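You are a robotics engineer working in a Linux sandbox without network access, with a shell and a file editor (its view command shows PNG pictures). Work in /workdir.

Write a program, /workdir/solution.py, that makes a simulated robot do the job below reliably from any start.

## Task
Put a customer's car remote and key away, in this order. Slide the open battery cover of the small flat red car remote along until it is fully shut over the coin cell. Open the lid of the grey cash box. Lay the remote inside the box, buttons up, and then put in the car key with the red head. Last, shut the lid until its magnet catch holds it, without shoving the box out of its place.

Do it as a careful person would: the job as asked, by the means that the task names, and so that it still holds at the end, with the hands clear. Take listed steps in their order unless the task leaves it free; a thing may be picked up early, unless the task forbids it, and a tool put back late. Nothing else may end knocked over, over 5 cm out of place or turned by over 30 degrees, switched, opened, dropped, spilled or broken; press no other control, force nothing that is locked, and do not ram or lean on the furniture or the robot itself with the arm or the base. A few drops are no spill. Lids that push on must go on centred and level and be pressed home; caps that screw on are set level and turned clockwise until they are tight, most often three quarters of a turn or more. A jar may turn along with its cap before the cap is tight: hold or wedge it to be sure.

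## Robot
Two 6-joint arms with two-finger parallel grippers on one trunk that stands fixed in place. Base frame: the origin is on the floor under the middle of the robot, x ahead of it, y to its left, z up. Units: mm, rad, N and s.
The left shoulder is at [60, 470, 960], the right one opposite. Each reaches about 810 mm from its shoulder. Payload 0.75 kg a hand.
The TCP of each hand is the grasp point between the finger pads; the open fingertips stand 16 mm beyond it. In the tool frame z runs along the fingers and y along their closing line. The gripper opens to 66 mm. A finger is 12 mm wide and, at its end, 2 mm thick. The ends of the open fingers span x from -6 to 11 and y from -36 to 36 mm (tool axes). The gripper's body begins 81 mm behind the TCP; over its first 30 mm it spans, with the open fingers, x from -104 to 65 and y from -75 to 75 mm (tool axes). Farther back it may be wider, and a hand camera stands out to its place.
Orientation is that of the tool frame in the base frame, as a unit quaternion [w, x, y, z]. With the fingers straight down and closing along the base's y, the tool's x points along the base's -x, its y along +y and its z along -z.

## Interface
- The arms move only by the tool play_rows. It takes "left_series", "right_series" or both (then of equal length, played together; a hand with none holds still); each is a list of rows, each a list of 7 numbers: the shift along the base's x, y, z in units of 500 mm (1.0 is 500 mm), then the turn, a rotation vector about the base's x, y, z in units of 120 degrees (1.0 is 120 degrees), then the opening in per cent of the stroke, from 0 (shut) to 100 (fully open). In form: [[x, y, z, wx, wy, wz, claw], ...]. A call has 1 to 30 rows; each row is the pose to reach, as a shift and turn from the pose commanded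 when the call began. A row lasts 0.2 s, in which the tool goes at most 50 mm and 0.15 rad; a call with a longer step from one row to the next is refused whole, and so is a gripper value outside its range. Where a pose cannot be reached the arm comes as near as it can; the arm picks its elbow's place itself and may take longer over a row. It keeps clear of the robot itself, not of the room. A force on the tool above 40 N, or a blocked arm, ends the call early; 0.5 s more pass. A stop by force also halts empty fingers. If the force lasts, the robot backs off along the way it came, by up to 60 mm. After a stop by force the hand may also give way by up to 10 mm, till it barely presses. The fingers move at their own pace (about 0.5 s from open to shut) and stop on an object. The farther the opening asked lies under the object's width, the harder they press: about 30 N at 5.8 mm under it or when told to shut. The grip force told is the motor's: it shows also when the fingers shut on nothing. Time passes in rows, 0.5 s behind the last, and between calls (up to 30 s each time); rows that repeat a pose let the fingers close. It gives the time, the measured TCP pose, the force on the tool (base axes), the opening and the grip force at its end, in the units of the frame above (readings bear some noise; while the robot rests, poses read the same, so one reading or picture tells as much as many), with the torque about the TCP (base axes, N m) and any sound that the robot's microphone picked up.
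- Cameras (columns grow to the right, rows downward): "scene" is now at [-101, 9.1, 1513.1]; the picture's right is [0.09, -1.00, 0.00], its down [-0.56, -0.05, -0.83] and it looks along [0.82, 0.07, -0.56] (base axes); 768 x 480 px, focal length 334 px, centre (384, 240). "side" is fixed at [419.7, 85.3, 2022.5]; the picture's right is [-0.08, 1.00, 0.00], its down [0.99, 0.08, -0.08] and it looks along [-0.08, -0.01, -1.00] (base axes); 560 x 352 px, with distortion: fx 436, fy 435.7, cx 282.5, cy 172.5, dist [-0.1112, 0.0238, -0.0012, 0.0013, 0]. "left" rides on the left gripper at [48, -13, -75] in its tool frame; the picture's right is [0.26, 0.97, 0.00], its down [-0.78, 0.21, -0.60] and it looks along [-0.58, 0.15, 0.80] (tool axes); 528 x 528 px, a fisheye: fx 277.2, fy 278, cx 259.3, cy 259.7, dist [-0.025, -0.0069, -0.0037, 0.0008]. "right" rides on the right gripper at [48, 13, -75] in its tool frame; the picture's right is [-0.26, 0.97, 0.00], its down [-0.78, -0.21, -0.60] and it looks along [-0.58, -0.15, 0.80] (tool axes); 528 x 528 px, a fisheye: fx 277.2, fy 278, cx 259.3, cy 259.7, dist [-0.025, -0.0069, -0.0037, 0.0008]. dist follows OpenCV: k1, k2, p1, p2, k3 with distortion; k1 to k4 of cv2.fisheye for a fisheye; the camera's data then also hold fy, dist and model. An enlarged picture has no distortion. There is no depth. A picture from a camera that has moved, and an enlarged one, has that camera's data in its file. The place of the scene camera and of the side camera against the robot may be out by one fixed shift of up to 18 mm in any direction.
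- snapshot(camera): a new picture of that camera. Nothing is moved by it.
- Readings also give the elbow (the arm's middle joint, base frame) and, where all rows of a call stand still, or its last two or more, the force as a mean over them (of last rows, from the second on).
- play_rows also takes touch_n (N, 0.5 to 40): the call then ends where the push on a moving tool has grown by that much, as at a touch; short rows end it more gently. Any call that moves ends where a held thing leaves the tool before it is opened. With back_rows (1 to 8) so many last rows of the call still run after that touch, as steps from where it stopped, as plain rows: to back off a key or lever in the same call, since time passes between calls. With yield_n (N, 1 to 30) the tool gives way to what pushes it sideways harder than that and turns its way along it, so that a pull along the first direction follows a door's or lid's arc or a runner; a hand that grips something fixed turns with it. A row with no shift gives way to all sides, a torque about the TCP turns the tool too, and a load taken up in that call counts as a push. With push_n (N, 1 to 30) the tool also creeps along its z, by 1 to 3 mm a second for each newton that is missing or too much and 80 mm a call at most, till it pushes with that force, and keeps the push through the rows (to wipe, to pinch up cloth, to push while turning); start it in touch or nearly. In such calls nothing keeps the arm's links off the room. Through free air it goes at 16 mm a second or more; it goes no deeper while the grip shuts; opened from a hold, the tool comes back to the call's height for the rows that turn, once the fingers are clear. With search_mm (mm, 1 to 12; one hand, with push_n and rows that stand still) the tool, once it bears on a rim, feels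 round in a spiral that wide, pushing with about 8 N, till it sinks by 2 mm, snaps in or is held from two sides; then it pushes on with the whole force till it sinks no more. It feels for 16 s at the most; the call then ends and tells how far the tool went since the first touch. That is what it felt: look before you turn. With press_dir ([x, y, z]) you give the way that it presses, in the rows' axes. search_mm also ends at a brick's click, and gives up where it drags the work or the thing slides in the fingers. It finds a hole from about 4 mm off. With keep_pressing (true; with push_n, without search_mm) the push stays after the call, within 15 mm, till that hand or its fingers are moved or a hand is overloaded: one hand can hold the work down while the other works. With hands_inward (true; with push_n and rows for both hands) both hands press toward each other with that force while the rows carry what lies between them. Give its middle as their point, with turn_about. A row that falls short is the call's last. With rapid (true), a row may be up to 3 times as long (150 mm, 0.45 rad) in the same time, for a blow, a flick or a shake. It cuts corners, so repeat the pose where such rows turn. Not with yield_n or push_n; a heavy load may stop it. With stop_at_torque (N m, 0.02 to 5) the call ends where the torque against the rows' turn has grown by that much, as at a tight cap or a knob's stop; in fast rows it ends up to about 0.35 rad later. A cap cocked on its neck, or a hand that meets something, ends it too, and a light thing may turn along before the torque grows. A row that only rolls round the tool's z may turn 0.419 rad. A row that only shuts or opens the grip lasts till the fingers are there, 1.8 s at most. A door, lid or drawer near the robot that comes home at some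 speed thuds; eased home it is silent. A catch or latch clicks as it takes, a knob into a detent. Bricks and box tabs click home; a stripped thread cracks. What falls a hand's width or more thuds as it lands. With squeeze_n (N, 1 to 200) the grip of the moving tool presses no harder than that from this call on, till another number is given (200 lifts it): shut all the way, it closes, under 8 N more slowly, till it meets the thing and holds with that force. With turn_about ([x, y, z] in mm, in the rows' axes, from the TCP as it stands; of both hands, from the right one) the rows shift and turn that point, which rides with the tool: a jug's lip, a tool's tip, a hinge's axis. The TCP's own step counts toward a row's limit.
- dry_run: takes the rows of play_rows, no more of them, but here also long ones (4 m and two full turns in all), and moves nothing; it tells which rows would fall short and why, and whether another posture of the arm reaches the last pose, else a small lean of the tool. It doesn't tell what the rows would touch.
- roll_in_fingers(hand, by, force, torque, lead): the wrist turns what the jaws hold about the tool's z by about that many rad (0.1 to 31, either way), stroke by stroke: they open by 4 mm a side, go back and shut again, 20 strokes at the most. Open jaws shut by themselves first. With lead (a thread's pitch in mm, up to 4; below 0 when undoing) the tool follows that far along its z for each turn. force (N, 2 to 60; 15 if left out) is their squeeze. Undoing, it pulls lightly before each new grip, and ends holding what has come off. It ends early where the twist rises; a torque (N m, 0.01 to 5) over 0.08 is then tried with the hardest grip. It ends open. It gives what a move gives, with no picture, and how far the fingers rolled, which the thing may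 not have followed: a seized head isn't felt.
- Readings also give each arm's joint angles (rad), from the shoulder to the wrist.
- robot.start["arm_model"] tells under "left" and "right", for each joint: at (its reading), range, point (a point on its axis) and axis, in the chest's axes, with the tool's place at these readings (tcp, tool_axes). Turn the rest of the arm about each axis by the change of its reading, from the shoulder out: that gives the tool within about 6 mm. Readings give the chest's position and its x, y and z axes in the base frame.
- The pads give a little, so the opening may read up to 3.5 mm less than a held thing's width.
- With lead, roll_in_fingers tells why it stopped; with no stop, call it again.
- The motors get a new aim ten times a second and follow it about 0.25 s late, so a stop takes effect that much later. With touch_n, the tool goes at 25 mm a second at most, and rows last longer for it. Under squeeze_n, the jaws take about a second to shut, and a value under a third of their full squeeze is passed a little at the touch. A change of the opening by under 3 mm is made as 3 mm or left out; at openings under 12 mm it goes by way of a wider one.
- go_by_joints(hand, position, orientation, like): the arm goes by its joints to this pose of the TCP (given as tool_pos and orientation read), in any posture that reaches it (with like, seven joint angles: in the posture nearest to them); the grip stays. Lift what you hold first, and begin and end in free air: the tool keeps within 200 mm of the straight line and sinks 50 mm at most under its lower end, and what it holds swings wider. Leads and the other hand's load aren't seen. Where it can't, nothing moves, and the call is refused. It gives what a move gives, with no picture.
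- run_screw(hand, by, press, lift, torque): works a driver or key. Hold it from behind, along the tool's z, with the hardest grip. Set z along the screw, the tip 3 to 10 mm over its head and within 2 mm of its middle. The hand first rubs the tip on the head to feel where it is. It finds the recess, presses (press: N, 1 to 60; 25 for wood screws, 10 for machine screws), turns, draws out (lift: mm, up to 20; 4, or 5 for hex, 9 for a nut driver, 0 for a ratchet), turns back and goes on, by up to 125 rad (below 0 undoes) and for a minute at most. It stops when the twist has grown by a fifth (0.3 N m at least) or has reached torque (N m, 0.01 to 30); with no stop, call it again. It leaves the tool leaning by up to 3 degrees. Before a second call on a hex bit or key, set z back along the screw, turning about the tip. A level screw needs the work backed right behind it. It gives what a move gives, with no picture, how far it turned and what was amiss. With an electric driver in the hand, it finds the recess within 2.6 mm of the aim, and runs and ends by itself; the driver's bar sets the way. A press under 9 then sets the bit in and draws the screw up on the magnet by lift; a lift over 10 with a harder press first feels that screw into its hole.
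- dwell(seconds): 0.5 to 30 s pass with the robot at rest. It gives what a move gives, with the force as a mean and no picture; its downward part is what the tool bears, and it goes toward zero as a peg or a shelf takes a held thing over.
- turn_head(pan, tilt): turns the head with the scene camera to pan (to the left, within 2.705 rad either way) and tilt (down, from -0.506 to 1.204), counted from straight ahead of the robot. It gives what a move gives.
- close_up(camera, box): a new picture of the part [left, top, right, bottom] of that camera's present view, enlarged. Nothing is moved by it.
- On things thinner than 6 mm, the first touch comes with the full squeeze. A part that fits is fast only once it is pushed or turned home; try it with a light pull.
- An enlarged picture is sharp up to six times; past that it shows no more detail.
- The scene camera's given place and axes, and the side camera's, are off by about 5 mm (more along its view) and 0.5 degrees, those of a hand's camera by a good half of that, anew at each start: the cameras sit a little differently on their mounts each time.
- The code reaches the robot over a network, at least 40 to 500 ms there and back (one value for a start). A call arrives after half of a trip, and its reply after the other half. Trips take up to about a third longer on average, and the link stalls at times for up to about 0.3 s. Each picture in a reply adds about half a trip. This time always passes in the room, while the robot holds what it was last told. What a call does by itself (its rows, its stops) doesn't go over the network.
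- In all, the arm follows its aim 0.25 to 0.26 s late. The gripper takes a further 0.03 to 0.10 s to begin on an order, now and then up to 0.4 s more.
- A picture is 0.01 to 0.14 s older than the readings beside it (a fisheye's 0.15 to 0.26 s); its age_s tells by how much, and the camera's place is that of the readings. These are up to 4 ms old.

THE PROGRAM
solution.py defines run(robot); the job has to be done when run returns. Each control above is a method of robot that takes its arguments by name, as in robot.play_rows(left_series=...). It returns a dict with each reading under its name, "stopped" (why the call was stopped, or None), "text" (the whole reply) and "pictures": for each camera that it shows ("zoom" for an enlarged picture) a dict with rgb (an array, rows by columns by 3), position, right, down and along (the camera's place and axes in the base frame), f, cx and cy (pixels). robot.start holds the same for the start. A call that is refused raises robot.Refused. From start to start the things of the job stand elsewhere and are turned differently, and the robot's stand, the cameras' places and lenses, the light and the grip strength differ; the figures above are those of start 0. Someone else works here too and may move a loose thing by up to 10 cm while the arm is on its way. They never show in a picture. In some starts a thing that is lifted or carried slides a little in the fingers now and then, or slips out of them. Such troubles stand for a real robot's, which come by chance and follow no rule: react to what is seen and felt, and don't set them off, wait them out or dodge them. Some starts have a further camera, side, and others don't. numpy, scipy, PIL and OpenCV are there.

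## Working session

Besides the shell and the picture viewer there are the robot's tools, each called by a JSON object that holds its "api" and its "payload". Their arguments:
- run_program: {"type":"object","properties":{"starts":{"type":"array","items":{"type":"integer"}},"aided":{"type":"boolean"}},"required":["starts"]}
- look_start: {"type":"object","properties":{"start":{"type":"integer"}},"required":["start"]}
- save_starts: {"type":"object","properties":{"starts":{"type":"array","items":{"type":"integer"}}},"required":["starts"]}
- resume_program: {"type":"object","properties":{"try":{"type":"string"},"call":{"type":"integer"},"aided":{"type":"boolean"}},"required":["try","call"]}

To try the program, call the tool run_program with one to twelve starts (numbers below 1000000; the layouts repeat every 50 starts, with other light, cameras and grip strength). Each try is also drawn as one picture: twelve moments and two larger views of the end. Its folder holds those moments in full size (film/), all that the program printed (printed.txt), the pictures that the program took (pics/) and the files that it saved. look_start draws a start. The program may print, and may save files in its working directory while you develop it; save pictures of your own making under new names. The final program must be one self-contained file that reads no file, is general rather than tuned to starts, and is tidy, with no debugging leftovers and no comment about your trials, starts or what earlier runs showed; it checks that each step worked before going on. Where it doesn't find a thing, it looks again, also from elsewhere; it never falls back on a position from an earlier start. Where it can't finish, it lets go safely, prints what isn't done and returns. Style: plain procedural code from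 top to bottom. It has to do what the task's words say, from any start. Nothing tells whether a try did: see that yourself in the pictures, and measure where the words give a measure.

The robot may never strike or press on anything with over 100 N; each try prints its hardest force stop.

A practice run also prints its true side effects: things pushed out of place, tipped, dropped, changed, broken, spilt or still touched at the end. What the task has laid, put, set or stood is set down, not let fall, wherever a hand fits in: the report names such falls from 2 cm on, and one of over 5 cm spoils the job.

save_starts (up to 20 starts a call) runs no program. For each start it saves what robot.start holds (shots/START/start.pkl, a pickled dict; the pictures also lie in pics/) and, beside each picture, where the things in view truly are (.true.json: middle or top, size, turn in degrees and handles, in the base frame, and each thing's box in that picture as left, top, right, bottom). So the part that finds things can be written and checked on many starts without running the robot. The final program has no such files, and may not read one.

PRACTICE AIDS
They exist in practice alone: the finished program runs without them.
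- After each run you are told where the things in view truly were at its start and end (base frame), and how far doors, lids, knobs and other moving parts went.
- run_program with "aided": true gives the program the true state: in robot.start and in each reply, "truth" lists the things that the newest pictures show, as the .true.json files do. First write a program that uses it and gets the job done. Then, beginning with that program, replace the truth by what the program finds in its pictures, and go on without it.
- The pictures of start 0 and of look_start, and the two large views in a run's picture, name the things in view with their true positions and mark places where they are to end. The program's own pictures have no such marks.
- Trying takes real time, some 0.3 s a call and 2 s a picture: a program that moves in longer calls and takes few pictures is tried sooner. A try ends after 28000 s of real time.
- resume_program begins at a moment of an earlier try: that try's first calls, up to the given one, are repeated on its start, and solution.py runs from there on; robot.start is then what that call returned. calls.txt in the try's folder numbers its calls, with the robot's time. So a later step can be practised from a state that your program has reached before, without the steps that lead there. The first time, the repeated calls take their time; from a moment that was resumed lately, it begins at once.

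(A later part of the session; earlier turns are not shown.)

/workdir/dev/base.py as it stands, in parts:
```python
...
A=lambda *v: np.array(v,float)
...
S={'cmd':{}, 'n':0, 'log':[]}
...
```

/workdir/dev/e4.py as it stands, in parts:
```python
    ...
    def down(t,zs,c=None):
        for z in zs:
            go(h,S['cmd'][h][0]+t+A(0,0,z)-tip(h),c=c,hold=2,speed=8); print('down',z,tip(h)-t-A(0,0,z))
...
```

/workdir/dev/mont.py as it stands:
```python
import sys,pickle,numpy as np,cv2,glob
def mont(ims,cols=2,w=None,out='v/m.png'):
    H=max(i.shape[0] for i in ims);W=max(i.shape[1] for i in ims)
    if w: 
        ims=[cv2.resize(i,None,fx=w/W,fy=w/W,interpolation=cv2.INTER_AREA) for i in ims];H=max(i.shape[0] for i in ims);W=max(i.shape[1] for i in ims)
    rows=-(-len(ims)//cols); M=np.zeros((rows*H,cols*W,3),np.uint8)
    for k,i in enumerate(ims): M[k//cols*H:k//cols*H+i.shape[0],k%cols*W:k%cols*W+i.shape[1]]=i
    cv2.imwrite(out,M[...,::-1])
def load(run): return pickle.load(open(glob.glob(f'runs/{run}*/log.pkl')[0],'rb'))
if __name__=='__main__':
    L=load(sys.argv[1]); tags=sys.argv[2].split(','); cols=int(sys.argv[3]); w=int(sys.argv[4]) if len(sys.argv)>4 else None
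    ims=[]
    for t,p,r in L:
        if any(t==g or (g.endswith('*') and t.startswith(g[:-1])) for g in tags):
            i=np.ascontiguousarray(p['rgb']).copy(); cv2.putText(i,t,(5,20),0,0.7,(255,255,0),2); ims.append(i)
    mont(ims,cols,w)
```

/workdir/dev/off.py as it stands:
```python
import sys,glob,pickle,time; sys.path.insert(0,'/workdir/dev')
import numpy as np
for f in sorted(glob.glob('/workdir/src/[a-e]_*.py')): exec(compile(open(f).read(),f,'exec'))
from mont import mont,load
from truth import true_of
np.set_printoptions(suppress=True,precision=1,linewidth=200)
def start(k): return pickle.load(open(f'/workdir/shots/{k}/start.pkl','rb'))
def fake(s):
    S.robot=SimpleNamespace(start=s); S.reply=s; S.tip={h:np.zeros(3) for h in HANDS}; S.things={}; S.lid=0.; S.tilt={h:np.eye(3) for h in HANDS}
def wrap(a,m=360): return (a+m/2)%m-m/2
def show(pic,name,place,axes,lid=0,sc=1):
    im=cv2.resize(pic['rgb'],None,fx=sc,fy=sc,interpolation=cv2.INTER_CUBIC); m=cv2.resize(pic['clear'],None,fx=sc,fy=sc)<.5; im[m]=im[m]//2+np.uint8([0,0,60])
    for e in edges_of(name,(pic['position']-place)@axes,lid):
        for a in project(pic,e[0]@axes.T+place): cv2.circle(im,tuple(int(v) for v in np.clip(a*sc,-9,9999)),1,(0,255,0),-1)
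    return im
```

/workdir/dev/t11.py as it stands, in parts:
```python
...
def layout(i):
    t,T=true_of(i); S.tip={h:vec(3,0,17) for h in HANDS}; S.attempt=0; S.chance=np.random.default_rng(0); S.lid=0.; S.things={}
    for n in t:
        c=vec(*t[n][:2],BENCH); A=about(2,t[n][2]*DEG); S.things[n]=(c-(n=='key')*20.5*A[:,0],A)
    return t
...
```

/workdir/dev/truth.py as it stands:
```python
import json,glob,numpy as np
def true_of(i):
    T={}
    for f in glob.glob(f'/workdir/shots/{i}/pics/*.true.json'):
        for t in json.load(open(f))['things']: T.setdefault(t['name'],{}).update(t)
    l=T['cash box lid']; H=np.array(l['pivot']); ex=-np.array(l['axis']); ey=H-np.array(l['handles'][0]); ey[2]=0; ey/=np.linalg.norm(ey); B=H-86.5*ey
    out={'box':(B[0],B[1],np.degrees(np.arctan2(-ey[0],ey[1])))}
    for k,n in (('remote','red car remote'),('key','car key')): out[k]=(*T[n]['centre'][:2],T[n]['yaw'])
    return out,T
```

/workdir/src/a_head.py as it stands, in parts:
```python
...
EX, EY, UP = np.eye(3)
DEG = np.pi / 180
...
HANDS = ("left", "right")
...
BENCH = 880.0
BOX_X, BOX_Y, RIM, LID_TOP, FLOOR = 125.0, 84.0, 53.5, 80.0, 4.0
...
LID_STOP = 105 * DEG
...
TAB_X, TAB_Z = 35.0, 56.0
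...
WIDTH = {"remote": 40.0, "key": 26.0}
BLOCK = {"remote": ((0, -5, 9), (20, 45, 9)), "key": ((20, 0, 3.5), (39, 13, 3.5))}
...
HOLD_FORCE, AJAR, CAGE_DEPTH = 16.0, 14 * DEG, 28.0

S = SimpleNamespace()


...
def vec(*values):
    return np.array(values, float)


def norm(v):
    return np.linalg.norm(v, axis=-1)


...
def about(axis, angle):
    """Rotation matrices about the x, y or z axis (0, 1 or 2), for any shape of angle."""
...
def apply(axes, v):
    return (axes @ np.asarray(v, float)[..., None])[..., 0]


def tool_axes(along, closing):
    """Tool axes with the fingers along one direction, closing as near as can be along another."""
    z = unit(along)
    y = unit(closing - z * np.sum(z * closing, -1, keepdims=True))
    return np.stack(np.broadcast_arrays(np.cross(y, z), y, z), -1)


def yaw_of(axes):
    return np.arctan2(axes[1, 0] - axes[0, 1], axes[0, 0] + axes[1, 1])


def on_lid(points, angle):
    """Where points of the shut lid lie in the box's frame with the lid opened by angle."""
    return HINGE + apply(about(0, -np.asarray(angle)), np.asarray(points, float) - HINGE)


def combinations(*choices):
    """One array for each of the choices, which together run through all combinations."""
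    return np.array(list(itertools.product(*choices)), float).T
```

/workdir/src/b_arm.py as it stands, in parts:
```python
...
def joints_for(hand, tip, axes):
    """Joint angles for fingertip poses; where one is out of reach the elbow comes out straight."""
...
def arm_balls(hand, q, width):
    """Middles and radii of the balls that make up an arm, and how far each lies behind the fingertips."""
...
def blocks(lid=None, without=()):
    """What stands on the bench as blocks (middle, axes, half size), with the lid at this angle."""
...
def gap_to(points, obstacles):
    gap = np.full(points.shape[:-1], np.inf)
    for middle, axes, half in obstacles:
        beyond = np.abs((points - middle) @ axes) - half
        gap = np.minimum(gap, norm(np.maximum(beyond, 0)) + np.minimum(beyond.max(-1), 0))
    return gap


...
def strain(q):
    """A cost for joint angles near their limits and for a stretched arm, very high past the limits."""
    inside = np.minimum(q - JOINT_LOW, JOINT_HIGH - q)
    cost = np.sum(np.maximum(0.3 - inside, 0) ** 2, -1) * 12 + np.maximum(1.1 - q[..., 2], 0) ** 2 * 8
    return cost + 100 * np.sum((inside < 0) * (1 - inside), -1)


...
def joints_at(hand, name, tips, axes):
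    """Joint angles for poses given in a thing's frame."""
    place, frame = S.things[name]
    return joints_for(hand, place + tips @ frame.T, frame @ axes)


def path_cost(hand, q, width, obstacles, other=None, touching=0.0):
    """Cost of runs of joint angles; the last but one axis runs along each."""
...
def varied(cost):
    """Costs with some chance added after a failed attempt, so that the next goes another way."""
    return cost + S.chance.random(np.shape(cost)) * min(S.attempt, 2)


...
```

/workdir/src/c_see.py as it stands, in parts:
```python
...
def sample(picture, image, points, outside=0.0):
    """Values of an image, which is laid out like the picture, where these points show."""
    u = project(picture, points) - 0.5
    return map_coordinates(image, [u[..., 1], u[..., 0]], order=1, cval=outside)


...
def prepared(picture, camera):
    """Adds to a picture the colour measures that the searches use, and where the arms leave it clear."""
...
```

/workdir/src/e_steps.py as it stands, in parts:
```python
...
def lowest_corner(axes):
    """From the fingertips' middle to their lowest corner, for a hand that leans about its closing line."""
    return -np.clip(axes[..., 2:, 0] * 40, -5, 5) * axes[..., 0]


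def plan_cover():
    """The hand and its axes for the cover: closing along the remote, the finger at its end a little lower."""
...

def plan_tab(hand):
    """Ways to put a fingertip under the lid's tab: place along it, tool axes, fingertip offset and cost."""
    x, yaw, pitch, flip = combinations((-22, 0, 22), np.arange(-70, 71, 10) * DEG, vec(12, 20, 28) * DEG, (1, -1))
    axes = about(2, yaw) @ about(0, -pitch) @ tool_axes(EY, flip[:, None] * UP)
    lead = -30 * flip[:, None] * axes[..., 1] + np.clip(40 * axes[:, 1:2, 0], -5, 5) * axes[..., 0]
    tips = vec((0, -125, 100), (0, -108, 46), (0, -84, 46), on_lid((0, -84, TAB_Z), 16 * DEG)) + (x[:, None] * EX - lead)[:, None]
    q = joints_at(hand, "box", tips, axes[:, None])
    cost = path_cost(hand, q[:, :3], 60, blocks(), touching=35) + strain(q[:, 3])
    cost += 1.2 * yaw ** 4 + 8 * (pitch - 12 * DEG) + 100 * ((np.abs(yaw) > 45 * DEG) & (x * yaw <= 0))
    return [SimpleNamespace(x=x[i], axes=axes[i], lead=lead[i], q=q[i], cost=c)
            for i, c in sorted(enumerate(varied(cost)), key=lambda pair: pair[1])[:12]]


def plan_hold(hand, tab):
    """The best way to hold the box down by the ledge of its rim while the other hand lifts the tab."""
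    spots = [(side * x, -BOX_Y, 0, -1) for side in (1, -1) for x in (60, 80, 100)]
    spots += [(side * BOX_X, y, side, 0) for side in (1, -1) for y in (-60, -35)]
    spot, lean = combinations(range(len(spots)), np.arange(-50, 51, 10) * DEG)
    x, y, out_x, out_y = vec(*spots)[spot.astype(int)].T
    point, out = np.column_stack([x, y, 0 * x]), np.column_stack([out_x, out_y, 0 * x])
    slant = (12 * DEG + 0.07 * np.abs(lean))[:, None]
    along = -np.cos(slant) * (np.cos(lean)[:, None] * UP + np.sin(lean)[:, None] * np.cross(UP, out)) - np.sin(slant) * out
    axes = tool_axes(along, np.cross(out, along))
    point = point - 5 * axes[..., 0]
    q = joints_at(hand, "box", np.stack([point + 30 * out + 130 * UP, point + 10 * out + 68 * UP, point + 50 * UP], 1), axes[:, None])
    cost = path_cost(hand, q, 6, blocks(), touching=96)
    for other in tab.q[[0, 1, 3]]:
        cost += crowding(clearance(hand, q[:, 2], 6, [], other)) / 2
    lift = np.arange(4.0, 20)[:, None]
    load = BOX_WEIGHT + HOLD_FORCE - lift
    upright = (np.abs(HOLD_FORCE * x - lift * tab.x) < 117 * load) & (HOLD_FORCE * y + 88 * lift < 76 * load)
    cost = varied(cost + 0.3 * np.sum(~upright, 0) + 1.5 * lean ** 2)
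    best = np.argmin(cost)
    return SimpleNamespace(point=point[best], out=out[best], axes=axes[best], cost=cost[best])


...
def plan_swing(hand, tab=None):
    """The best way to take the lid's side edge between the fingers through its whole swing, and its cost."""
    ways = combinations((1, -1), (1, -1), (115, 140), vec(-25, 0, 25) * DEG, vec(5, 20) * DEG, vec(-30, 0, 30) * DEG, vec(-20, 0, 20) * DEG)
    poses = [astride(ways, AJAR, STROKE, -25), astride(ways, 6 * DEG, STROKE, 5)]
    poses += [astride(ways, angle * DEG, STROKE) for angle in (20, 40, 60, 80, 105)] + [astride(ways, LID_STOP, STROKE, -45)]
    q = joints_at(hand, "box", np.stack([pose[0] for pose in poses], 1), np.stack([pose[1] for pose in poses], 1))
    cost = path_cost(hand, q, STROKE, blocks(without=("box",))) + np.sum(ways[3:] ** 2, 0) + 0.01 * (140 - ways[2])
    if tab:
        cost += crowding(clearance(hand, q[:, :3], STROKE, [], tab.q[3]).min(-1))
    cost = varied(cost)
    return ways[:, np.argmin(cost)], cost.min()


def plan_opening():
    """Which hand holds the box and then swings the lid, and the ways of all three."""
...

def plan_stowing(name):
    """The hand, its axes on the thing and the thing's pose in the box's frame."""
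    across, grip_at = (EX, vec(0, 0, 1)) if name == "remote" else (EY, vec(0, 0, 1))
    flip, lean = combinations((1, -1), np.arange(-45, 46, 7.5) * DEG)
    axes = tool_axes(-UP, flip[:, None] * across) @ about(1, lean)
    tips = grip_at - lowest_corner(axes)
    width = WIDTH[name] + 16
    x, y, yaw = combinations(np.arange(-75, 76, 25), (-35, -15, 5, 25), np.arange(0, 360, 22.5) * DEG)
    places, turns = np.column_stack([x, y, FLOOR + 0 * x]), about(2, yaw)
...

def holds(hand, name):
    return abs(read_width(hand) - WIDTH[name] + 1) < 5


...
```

```bash
cd /workdir; cat > dev/t12.py <<'E'
exec(open('/workdir/dev/t11.py').read().split("if __name__")[0])
np.set_printoptions(precision=2)
def worst(h,q,w,obs,touching):
    m,r,b=arm_balls(h,q,w); g=gap_to(m,obs)-r; ab=m[...,2]-r-BENCH-np.where(b>80,6,-3)
    c=np.where(b>touching,np.minimum(g,ab)/(3+.09*b),9); i=np.unravel_index(np.argmin(c),c.shape); return f"c{c[i]:.2f} pose{i[0]} ball{i[1]} behind{b[i[1]]:.0f} gap{g[i]:.0f} above{ab[i]:.0f}"
for i in (0,2,5,6,10,11,12,13,14,16,21,24,30,43):
    layout(i); S.lid=LID_STOP
    for n in ('remote','key'):
        c,h,tip,ax,pl,tu=plan_stowing(n); rises=vec(0,50,110)[:,None]*UP; obs=blocks(without=(n,))
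        if c>50:
            q=joints_at(h,n,tip+rises,ax); q2=joints_at(h,'box',pl+tu@tip+rises,tu@ax)
            print(i,n,h,round(np.degrees(np.arccos(-ax[2,2]))),'pick',strain(q).max().round(1),worst(h,q,WIDTH[n]+16,obs,20),'| put',pl[:2],strain(q2).max().round(1),q2[:,2],worst(h,q2,WIDTH[n]+16,obs,20))
        B,Q=S.things['box']; S.things[n]=(B+Q@pl,Q@tu)
for i in (10,19,23,27,31):
    layout(i)
    for h in HANDS:
        t=plan_tab(h)[0]; z=t.axes[:,2]; print(i,h,t.x,round(np.degrees(np.arctan2(-z[0],z[1]))),round(t.cost),t.q[2],t.q[:,2],worst(h,t.q[:3],60,blocks(),35))
E
python3 dev/t12.py
```

```text
0 remote right 38 pick 0.5 c2.63 pose0 ball36 behind100 gap162 above32 | put [-50. -15.] 5.6 [0.71 0.6  0.33] c-1.25 pose0 ball20 behind70 gap-12 above45
0 key left 45 pick 0.9 c-1.93 pose2 ball5 behind30 gap-11 above125 | put [75.  5.] 0.4 [1.07 1.   0.87] c0.31 pose0 ball43 behind139 gap5 above13
2 remote right 30 pick 0.3 c0.08 pose0 ball42 behind139 gap1 above154 | put [0. 5.] 0.2 [1.19 1.1  0.95] c1.24 pose0 ball30 behind109 gap16 above77
5 remote right 45 pick 0.0 c1.42 pose2 ball29 behind109 gap18 above180 | put [-25.   5.] 5.5 [0.68 0.58 0.34] c-1.15 pose0 ball37 behind100 gap-14 above22
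6 key left 38 pick 0.0 c-0.86 pose0 ball18 behind50 gap-6 above42 | put [-50.   5.] 0.0 [1.28 1.21 1.08] c1.16 pose0 ball4 behind30 gap7 above29
10 key left 30 pick 0.1 c3.31 pose0 ball43 behind139 gap123 above51 | put [ 50. -35.] 6.1 [0.75 0.63 0.36] c0.13 pose0 ball21 behind70 gap1 above51
11 key left 45 pick 0.0 c0.15 pose2 ball29 behind109 gap2 above180 | put [-25. -35.] 5.5 [0.68 0.58 0.34] c-0.64 pose0 ball36 behind100 gap-8 above22
12 remote right 38 pick 0.7 c1.97 pose0 ball42 behind139 gap203 above31 | put [ 50. -15.] 2.9 [0.82 0.72 0.52] c-0.92 pose0 ball21 behind70 gap-9 above45
13 remote right 30 pick 0.2 c1.83 pose1 ball43 behind139 gap28 above204 | put [50.  5.] 4.6 [0.77 0.65 0.39] c-1.73 pose0 ball48 behind216 gap-39 above160
14 key left 23 pick 0.1 c-2.85 pose1 ball16 behind30 gap-16 above77 | put [50.  5.] 1.5 [0.96 0.86 0.66] c0.85 pose0 ball50 behind216 gap19 above209
16 key left 30 pick 0.5 c-0.94 pose0 ball42 behind139 gap-15 above154 | put [ 25. -15.] 0.1 [1.23 1.15 1.01] c1.70 pose0 ball20 behind70 gap16 above51
21 remote right 38 pick 0.5 c2.63 pose0 ball37 behind100 gap137 above32 | put [ 50. -15.] 3.7 [0.77 0.67 0.44] c-0.92 pose0 ball8 behind70 gap-9 above45
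21 key left 23 pick 0.0 c-0.24 pose0 ball7 behind50 gap-2 above45 | put [-50.  25.] 1.4 [0.98 0.88 0.69] c1.35 pose0 ball8 behind70 gap13 above56
24 key left 45 pick 0.0 c1.51 pose0 ball36 behind100 gap135 above18 | put [-50.   5.] 5.5 [0.68 0.58 0.33] c-1.25 pose0 ball36 behind100 gap-15 above22
30 remote right 38 pick 0.0 c-3.03 pose1 ball17 behind30 gap-17 above68 | put [ 25. -15.] 1.6 [0.93 0.84 0.67] c0.84 pose0 ball29 behind109 gap11 above67
30 key left 45 pick 0.0 c0.58 pose0 ball43 behind139 gap114 above9 | put [-50.   5.] 1.0 [1.1  1.04 0.91] c0.08 pose0 ball41 behind150 gap1 above36
43 key left 30 pick 0.6 c-1.91 pose0 ball47 behind216 gap-43 above150 | put [50.  5.] 5.5 [0.74 0.62 0.34] c1.24 pose0 ball35 behind109 gap16 above77
10 left 22.0 70 509 [-0.62  1.42  0.03 -1.09  1.65 -0.09] [0.03 0.03 0.03 0.03] c-1.29 pose2 ball8 behind70 gap-12 above44
10 right -22.0 -60 6 [ 0.35  0.91  0.97  1.13  1.31 -0.23] [0.59 0.83 0.97 0.92] c1.24 pose2 ball18 behind50 gap9 above52
19 left 22.0 70 361 [-0.4   1.27  0.38 -1.23  1.46  0.04] [0.03 0.03 0.38 0.33] c0.18 pose2 ball8 behind70 gap2 above49
19 right 0.0 -40 511 [ 0.57  1.43  0.03  1.09  1.92 -0.06] [0.03 0.03 0.03 0.03] c-1.59 pose0 ball19 behind50 gap-12 above71
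23 left 22.0 50 511 [-0.36  1.46  0.03 -1.22  2.04  0.08] [0.03 0.03 0.03 0.03] c-1.28 pose2 ball28 behind109 gap-16 above48
23 right -22.0 -30 393 [ 0.59  1.44  0.03  1.09  1.91 -0.06] [0.03 0.03 0.03 0.03] c0.74 pose2 ball19 behind50 gap6 above31
27 left 22.0 70 512 [-0.38  1.46  0.03 -1.23  1.79 -0.02] [0.03 0.03 0.03 0.03] c-1.38 pose2 ball11 behind88 gap-15 above39
27 right -22.0 -20 394 [ 0.55  1.44  0.03  1.08  2.01 -0.11] [0.03 0.03 0.03 0.03] c0.55 pose2 ball21 behind70 gap5 above38
31 left 22.0 70 502 [-0.32  1.4   0.03 -1.09  1.69 -0.1 ] [0.03 0.03 0.03 0.03] c-0.83 pose2 ball6 behind50 gap-6 above51
31 right -22.0 -40 394 [ 0.59  1.44  0.03  1.09  1.84 -0.02] [0.03 0.03 0.03 0.03] c0.45 pose2 ball19 behind50 gap3 above31
```

```bash
cd /workdir; python3 - <<'E'
p='src/e_steps.py'; s=open(p).read()
a=s.index('def plan_stowing'); b=s.index('def holds')
s=s[:a]+'''def grips(name):
    """The grips across a thing, in its frame: fingertips, axes, the way in and out, and a cost for the lean."""
    flip, lean = combinations((1, -1), np.arange(-45, 46, 7.5) * DEG)
    axes = tool_axes(-UP, flip[:, None] * (EX if name == "remote" else EY)) @ about(1, lean)
    return UP - lowest_corner(axes), axes, UP - axes[..., 2] * (0.4, 0.4, 0), 2 * lean ** 2


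def grip_costs(name, places, turns, lid):
    """The cost of each hand, pose of a thing and grip, for taking it up or setting it down."""
    tips, axes, away, lean = grips(name)
    path = tips[:, None] + vec(0, 40, CARRY)[:, None] * away[:, None]
    tips = places[:, None, None] + apply(turns[:, None, None], path)
    axes = turns[:, None, None] @ axes[:, None]
    obstacles = blocks(lid, without=(name,))
    return np.array([path_cost(hand, joints_for(hand, tips, axes), WIDTH[name] + 16, obstacles, touching=20) + lean / 2
                     for hand in HANDS])


def free_poses(name, places, turns):
    """Those of the poses in which a thing lies free, with the lid open, and a cost for little room."""
    middle, half = BLOCK[name]
    points = places[:, None] + apply(turns[:, None], vec(*middle) + vec(*itertools.product((-1, -0.5, 0, 0.5, 1), (-1, -0.5, 0, 0.5, 1), (0,))) * half)
    room = gap_to(points, blocks(LID_STOP, without=(name,))).min(1)
    return places[room > 12], turns[room > 12], 0.1 * np.maximum(25 - room[room > 12], 0)


def poses_in_box(name):
    x, y, yaw = combinations(np.arange(-80, 81, 20), np.arange(-40, 41, 20), np.arange(0, 360, 20) * DEG)
    place, axes = S.things["box"]
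    places, turns, cost = free_poses(name, place + np.column_stack([x, y, FLOOR + 0 * x]) @ axes.T, axes @ about(2, yaw))
    return places, turns, cost + (name == "remote") * 0.02 * (80 - norm((places - place)[:, :2]))


def poses_on_bench(name):
    """Poses along the bench's front where the head's camera shows it bare."""
    x, y = combinations((335, 375), np.arange(-400, 401, 40))
    spots = np.column_stack([x, y, BENCH + 0 * x])
    warm = sample(S.view, S.view["warm"], spots[:, None] + vec(*itertools.product(range(-45, 46, 9), range(-45, 46, 9), (0,))))
    place, axes = S.things["box"]
    spots = spots[(np.mean(np.abs(warm - np.median(warm)) > 0.12, 1) < 0.08) | (norm(spots - S.things[name][0]) < 30)]
    spots = spots[np.any(np.abs((spots - place) @ axes)[:, :2] > (BOX_X, BOX_Y), 1)]
    yaws = np.arange(0, 360, 30) * DEG
    return free_poses(name, np.repeat(spots, len(yaws), 0), np.tile(about(2, yaws), (len(spots), 1, 1)))


def plan_carry(name, places, turns, cost, lid):
    """The cheapest way to bring a thing into one of these poses, each with its cost for each hand and grip."""
    place, axes = S.things[name]
    cost = cost + varied(grip_costs(name, place[None], axes[None], lid))
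    side, pose, grip = np.unravel_index(np.argmin(cost), cost.shape)
    return SimpleNamespace(cost=cost.min(), hand=HANDS[side], grip=grip, place=places[pose], axes=turns[pose])


def plan_stowing(name):
    """The way to bring a thing into the open box at once, and the way to a better place on the bench if that pays."""
    places, turns, cost = poses_in_box(name)
    into_box = grip_costs(name, places, turns, LID_STOP) + cost[:, None]
    direct = plan_carry(name, places, turns, into_box, LID_STOP)
    if direct.cost < DETOUR:
        return direct, None
    places, turns, cost = poses_on_bench(name)
    onward = (grip_costs(name, places, turns, LID_STOP) + into_box.min(1, keepdims=True)).min((0, 2))
    cost = cost + onward + 0.002 * norm(places - S.things[name][0])
    detour = plan_carry(name, places, turns, grip_costs(name, places, turns, S.lid) + cost[:, None], S.lid)
    return direct, detour if detour.cost + DETOUR < direct.cost else None


'''+s[b:]
a=s.index('def plan_tab'); b=s.index('def plan_hold')
s=s[:a]+'''def under_tab(tab, back, z, angle=0.0):
    """The pose with the lower fingertip at the wall under the tab, or so far back from there."""
    away = -tab.axes[..., 2] * (1, 1, 0) - 0.4 * EY
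    return on_lid(vec(0, -BOX_Y + 2, z), angle) + tab.offset + back * away, tab.axes, 60


def plan_tab(hand):
    """The best ways to put a fingertip under the lid's tab, each with its joint angles and its cost."""
    x, yaw, pitch, flip = combinations((-23, 23), np.arange(-70, 71, 10) * DEG, vec(12, 20, 28) * DEG, (1, -1))
    axes = about(2, yaw) @ about(0, -pitch) @ tool_axes(EY, flip[:, None] * UP)
    offset = x[:, None] * EX + 30 * flip[:, None] * axes[..., 1] - np.clip(40 * axes[:, 1:2, 0], -5, 5) * axes[..., 0]
    tabs = SimpleNamespace(axes=axes, offset=offset)
    tips = [under_tab(tabs, *at)[0] for at in ((32, 100), (20, 44), (2, 44), (2, TAB_Z, AJAR))]
    q = joints_at(hand, "box", np.stack(tips, 1), axes[:, None])
    cost = path_cost(hand, q[:, :3], 60, blocks(), touching=96) + strain(q[:, 3]) / 2
    cost = varied(cost + yaw ** 4 + 8 * (pitch - 12 * DEG) + 100 * ((np.abs(yaw) > 45 * DEG) & (x * yaw < 0)))
    return [SimpleNamespace(x=x[i], axes=axes[i], offset=offset[i], q=q[i], cost=cost[i]) for i in np.argsort(cost)[:8]]


'''+s[b:]
s=s.replace("(115, 140), vec(-25, 0, 25) * DEG, vec(5, 20) * DEG,","(110, 140), vec(-30, 0, 30) * DEG, vec(5, 25) * DEG,")
open(p,'w').write(s)
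p='/workdir/src/a_head.py'; s=open(p).read()
s=s.replace('''
S = SimpleNamespace()''','''
# The height at which things are carried, and what a detour has to save in the costs of the plans.
CARRY, DETOUR = 78.0, 6.0

S = SimpleNamespace()''')
open(p,'w').write(s)
E
cat > dev/t11.py <<'E'
exec(open('/workdir/dev/off.py').read())
def layout(i):
    s=start(i); fake(s)
    t,T=true_of(i); S.tip={h:vec(3,0,17) for h in HANDS}; S.attempt=0; S.chance=np.random.default_rng(0); S.lid=0.; S.things={}
    S.view=prepared(s['pictures']['scene'],'scene')
    for n in t:
        c=vec(*t[n][:2],BENCH); A=about(2,t[n][2]*DEG); S.things[n]=(c-(n=='key')*20.5*A[:,0],A)
    return t
def lidtxt():
    c,h,hold,tab,way=plan_opening(); z=tab.axes[:,2]; hz=hold.axes[:,2]
    return c,f" | hold {h[0]} {hold.point[0]:4.0f} {hold.point[1]:3.0f} l{np.degrees(np.arcsin(hz@np.cross(UP,hold.out))):3.0f} {hold.cost:3.0f} tab {tab.x:3.0f} y{np.degrees(np.arctan2(-z[0],z[1])):3.0f} p{-np.degrees(np.arcsin(z[2])):2.0f} {tab.cost:3.0f} sw {way[0]:2.0f} {c-hold.cost-tab.cost:3.0f}"
def one(i):
    t=layout(i); t0=time.time()
    h,ax,c=plan_cover(); o=f"{i:2d} cov {h[0]} {c:3.0f}"
    c,x=lidtxt()
    if c>4: o+=x
    for n in ('remote','key'):
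        d,e=plan_stowing(n); o+=f" | {n[0]} {d.hand[0]} {d.cost:3.0f}"
        if e:
            S.things[n]=(e.place,e.axes); d,_=plan_stowing(n); o+=f" via {e.hand[0]} {e.place[0]:.0f} {e.place[1]:.0f} {e.cost:.0f} -> {d.hand[0]} {d.cost:.0f}"
        S.things[n]=(d.place,d.axes)
    return o+f" {time.time()-t0:.0f}s"
if __name__=='__main__':
    from multiprocessing import Pool
    for o in Pool(2).map(one,[int(a) for a in sys.argv[1:]] or range(50)): print(o)
E
export OMP_NUM_THREADS=1; time python3 dev/t11.py
```

```text
 0 cov r   0 | r l  11 via r 375 -80 3 -> l 2 | k l 116 via l 375 280 6 -> l 6 3s
 1 cov r   0 | r r   1 | k l   2 1s
 2 cov r   0 | r r 107 via r 375 -280 1 -> r 1 | k l   1 3s
 3 cov r   0 | r r   3 | k l   0 2s
 4 cov r   0 | r r   1 | k l   1 1s
 5 cov r   0 | hold r -130 -36 l 48   3 tab -23 y 30 p12   1 sw -1   7 | r r 117 | k l   0 3s
 6 cov r   1 | r r   7 | k l 113 6s
 7 cov r   0 | r r   2 | k l   3 2s
 8 cov r   0 | r r   5 | k l   5 1s
 9 cov r   0 | r r   4 | k l   3 1s
10 cov r   0 | hold l  130 -36 l-29   3 tab -23 y-60 p12   2 sw  1   0 | r r   1 | k l   6 1s
11 cov r   0 | r r   2 | k r 117 via l 335 -160 8 -> r 4 3s
12 cov r   0 | r r   8 | k l   0 4s
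13 cov r   0 | hold r  130 -36 l-48   4 tab  23 y -0 p12   0 sw  1 226 | r r 126 via r 335 -120 114 -> l 114 | k l   0 4s
14 cov r   0 | r r   3 | k l 143 via l 335 320 2 -> l 1 3s
15 cov r   0 | r r   9 | k l   3 2s
16 cov r   0 | r r   4 | k l 114 via l 375 360 1 -> l 1 3s
17 cov r   3 | r r   4 | k l   4 1s
18 cov r   0 | hold r -130 -36 l 38   5 tab  23 y 70 p28 111 sw -1   0 | r r 115 via r 335 -80 2 -> l 2 | k l   5 3s
19 cov r   0 | hold r -130 -35 l 19   3 tab  23 y 70 p28 208 sw -1   0 | r r 133 via r 335 -120 113 -> r 2 | k l   1 3s
20 cov r   0 | r r   2 | k l   2 1s
21 cov l   2 | r r   8 | k l 108 5s
22 cov r   1 | r r   4 | k l   0 2s
23 cov r   0 | hold l  130 -35 l-10   3 tab -23 y-40 p28 320 sw  1   0 | r r   5 | k l   2 1s
24 cov r   0 | r r   1 | k l  10 via l 335 40 1 -> r 1 4s
25 cov r   0 | r r   3 | k l   3 2s
26 cov r   0 | r r   1 | k l   0 2s
27 cov r   0 | hold l  130 -35 l-19   3 tab -23 y-50 p28 320 sw  1   0 | r r   3 | k l 145 2s
28 cov r   0 | r l   2 | k l   6 1s
29 cov r   0 | hold l  130 -35 l-10   3 tab -23 y-60 p28 322 sw  1   0 | r l 129 via l 335 200 2 -> l 2 | k l   5 3s
30 cov r   2 | r r 143 via r 375 -160 6 -> r 3 | k l 109 via l 375 280 8 -> l 8 5s
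31 cov r   0 | hold l  130 -35 l-10   2 tab -23 y-50 p28 320 sw  1   0 | r l 119 via r 335 -120 10 -> l 3 | k l   3 3s
32 cov r   0 | r r   1 | k l   1 2s
33 cov r   0 | r r   6 | k l   1 3s
34 cov r   0 | r r   2 | k l  10 3s
35 cov r 118 | r r   2 | k l   4 1s
36 cov r   0 | r r   2 | k l   0 2s
37 cov r   0 | r r   2 | k l   2 1s
38 cov r   0 | r r   2 | k r   8 3s
39 cov r   0 | r r   5 | k l   2 2s
40 cov r   0 | r l   5 | k l   0 1s
41 cov r   0 | r r 145 via r 375 -240 6 -> r 3 | k l   8 5s
42 cov r   0 | r r   2 | k l   1 1s
43 cov r   0 | r r   2 | k l   8 3s
44 cov r   0 | r r   1 | k l   8 2s
45 cov r   0 | r r   7 | k l   1 4s
46 cov r   0 | r r 111 via r 335 -360 1 -> r 1 | k l   9 5s
47 cov r 109 | r l   2 | k l   4 1s
48 cov r   0 | r r   2 | k l   1 1s
49 cov r   0 | hold l  130 -35 l-10   2 tab -23 y-50 p28 321 sw  1   0 | r l   4 | k l 111 3s
real	1m10.190s
user	1m59.947s
sys	0m4.026s
```

```bash
cd /workdir; cat > dev/t12.py <<'E'
exec(open('/workdir/dev/t11.py').read().split("if __name__")[0])
np.set_printoptions(precision=2)
def worst(h,q,w,obs,touching):
    m,r,b=arm_balls(h,q,w); g=gap_to(m,obs)-r; ab=m[...,2]-r-BENCH-np.where(b>80,6,-3)
    c=np.where(b>touching,np.minimum(g,ab)/(3+.09*b),9); i=np.unravel_index(np.argmin(c),c.shape); return f"c{c[i]:.2f} pose{i[0]} ball{i[1]} behind{b[i[1]]:.0f} gap{g[i]:.0f} above{ab[i]:.0f}"
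if __name__=='__main__':
  for i,n in ((5,'remote'),(6,'key'),(11,'key'),(13,'remote'),(19,'remote'),(21,'key'),(27,'key'),(49,'key'),(0,'key'),(31,'remote')):
    layout(i)
    if n=='key': d,_=plan_stowing('remote'); S.things['remote']=(d.place,d.axes)
    pl,tu,c=poses_in_box(n); put=(grip_costs(n,pl,tu,LID_STOP)+c[:,None]).min(1); P,A=S.things[n]; B,Q=S.things['box']
    print(i,n,((P-B)@Q)[:2].round(),round(yaw_of(Q.T@A)/DEG),'put',put.min(1).round(),'pick open',grip_costs(n,P[None],A[None],LID_STOP).min((1,2)).round(),'shut',grip_costs(n,P[None],A[None],0).min((1,2)).round(), len(poses_on_bench(n)[0]))
  for i in (18,19,23,27,29,31,49):
    layout(i)
    for h in HANDS:
      x, yaw, pitch, flip = combinations((23 if h=='left' else -23,), ((70*DEG) if h=='left' else -70*DEG,), vec(12,28) * DEG, (1, -1))
      axes = about(2, yaw) @ about(0, -pitch) @ tool_axes(EY, flip[:, None] * UP)
      offset = x[:, None] * EX + 30 * flip[:, None] * axes[..., 1] - np.clip(40 * axes[:, 1:2, 0], -5, 5) * axes[..., 0]
      tabs = SimpleNamespace(axes=axes, offset=offset)
      tips = [under_tab(tabs, *at)[0] for at in ((32, 100), (20, 44), (2, 44), (2, TAB_Z, AJAR))]
      q = joints_at(h, "box", np.stack(tips, 1), axes[:, None])
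      if i in (18,19): 
        for k in range(4): print(i,h,round(pitch[k]/DEG),flip[k],q[k,2],q[k,:,2],worst(h,q[k,:3],60,blocks(),96))
E
python3 dev/t12.py
```

```text
5 remote [-102.  209.] 119 put [  1. 115.] pick open [265.   0.] shut [142.   0.] 236
6 key [ -61. -117.] -171 put [  0. 122.] pick open [111. 130.] shut [112. 136.] 429
11 key [-140.  162.] 48 put [114.   4.] pick open [  2. 106.] shut [  0. 105.] 315
13 remote [ -7. 224.] -23 put [  1. 119.] pick open [263.   0.] shut [141.   0.] 186
19 remote [-50. 129.] 86 put [1. 2.] pick open [133. 129.] shut [114. 110.] 309
21 key [ -49. -125.] -179 put [  0. 122.] pick open [107. 112.] shut [109. 115.] 351
27 key [204. -64.] -12 put [  3. 113.] pick open [141. 360.] shut [141. 385.] 139
49 key [189.  21.] 55 put [111. 126.] pick open [  0. 377.] shut [  0. 372.] 387
0 key [ 68. 147.] 138 put [  5. 143.] pick open [110. 371.] shut [  0. 384.] 142
31 remote [-181.   48.] 160 put [1. 4.] pick open [118.   3.] shut [117.   7.] 258
18 left 12 1.0 [-0.19  1.07  0.88 -1.39  1.46 -2.78] [0.73 0.83 0.88 0.87] c1.12 pose2 ball26 behind109 gap14 above64
18 left 12 -1.0 [-0.18  1.09  0.83 -1.39  1.47  0.34] [0.67 0.78 0.83 0.82] c-0.62 pose2 ball37 behind100 gap-7 above63
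18 left 28 1.0 [-0.24  1.    0.81 -1.11  1.38 -2.96] [0.61 0.77 0.81 0.76] c1.12 pose2 ball25 behind109 gap14 above69
18 left 28 -1.0 [-0.24  1.03  0.76 -1.11  1.39  0.16] [0.55 0.71 0.76 0.71] c0.28 pose1 ball43 behind139 gap4 above104
18 right 12 1.0 [0.58 1.51 0.03 1.36 1.54 0.04] [0.03 0.03 0.03 0.03] c0.59 pose1 ball24 behind109 gap52 above8
18 right 12 -1.0 [ 0.58  1.51  0.03  1.36  1.54 -3.1 ] [0.03 0.03 0.03 0.03] c0.61 pose1 ball35 behind109 gap55 above8
18 right 28 1.0 [0.62 1.44 0.03 1.08 1.56 0.13] [0.03 0.03 0.03 0.03] c1.77 pose2 ball42 behind139 gap27 above85
18 right 28 -1.0 [ 0.62  1.44  0.03  1.08  1.56 -3.01] [0.03 0.03 0.03 0.03] c0.38 pose2 ball37 behind100 gap5 above70
19 left 12 1.0 [-0.38  1.24  0.54 -1.38  1.47 -2.95] [0.28 0.47 0.54 0.53] c1.12 pose2 ball26 behind109 gap14 above64
19 left 12 -1.0 [-0.38  1.28  0.46 -1.37  1.48  0.15] [0.03 0.37 0.46 0.45] c-0.62 pose2 ball37 behind100 gap-7 above63
19 left 28 1.0 [-0.43  1.2   0.43 -1.09  1.45 -3.14] [0.03 0.34 0.43 0.33] c1.12 pose2 ball25 behind109 gap14 above69
19 left 28 -1.0 [-0.42  1.26  0.32 -1.08  1.47 -0.04] [0.03 0.2  0.32 0.18] c0.86 pose1 ball43 behind139 gap13 above104
19 right 12 1.0 [0.48 1.5  0.03 1.36 1.49 0.07] [0.03 0.03 0.03 0.03] c-0.18 pose2 ball32 behind109 gap-2 above62
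19 right 12 -1.0 [ 0.48  1.5   0.03  1.36  1.49 -3.07] [0.03 0.03 0.03 0.03] c-0.18 pose2 ball27 behind109 gap-2 above63
19 right 28 1.0 [0.53 1.41 0.03 1.07 1.51 0.18] [0.03 0.03 0.03 0.03] c-0.06 pose2 ball31 behind109 gap-1 above64
19 right 28 -1.0 [ 0.53  1.41  0.03  1.07  1.51 -2.96] [0.03 0.03 0.03 0.03] c-0.19 pose2 ball28 behind109 gap-2 above64
```

```bash
cd /workdir; python3 - <<'E'
exec(open('/workdir/dev/off.py').read())
s=start(0); m=s['arm_model']['left']
for k,v in m.items():
    if isinstance(v,list) and isinstance(v[0],dict):
        for j in v: print(j)
    else: print(k,v)
L={t:(p,r) for t,p,r in load('011')}
mont([L['box%d'%k][0]['rgb'] for k in range(4)],2)
E
```

```text
at [-0.00175, -0.33528, 0.0, 1.58511, 0.0007, 1.90031, -0.00349]
range [[-3.05433, 3.05433], [-1.81514, 1.22173], [0.0, 0.0], [0.03491, 3.10669], [-3.05433, 3.05433], [-1.8326, 2.19911], [-3.05433, 3.05433]]
point [[60.0, 470.0, -48.0], [60.0, 470.0, 0.0], [60.0, 470.0, 0.0], [17.5, 469.9, 302.9], [207.3, 470.3, 366.0], [302.2, 470.4, 397.5], [301.3, 470.4, 292.8]]
axis [[0.0, 0.0, -1.0], [-0.0017, 1.0, 0.0], [0.0, 0.0, 0.0], [-0.0017, 1.0, 0.0], [-0.9489, -0.0016, -0.3155], [-0.0015, 1.0, -0.0006], [0.0085, 0.0006, 1.0]]
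slides [False, False, False, False, False, False, False]
tcp [300.5, 470.3, 197.8]
tool_axes [[-1.0, 0.0012, 0.0077], [0.0012, 1.0, -0.0006], [-0.0077, -0.0006, -1.0]]
```

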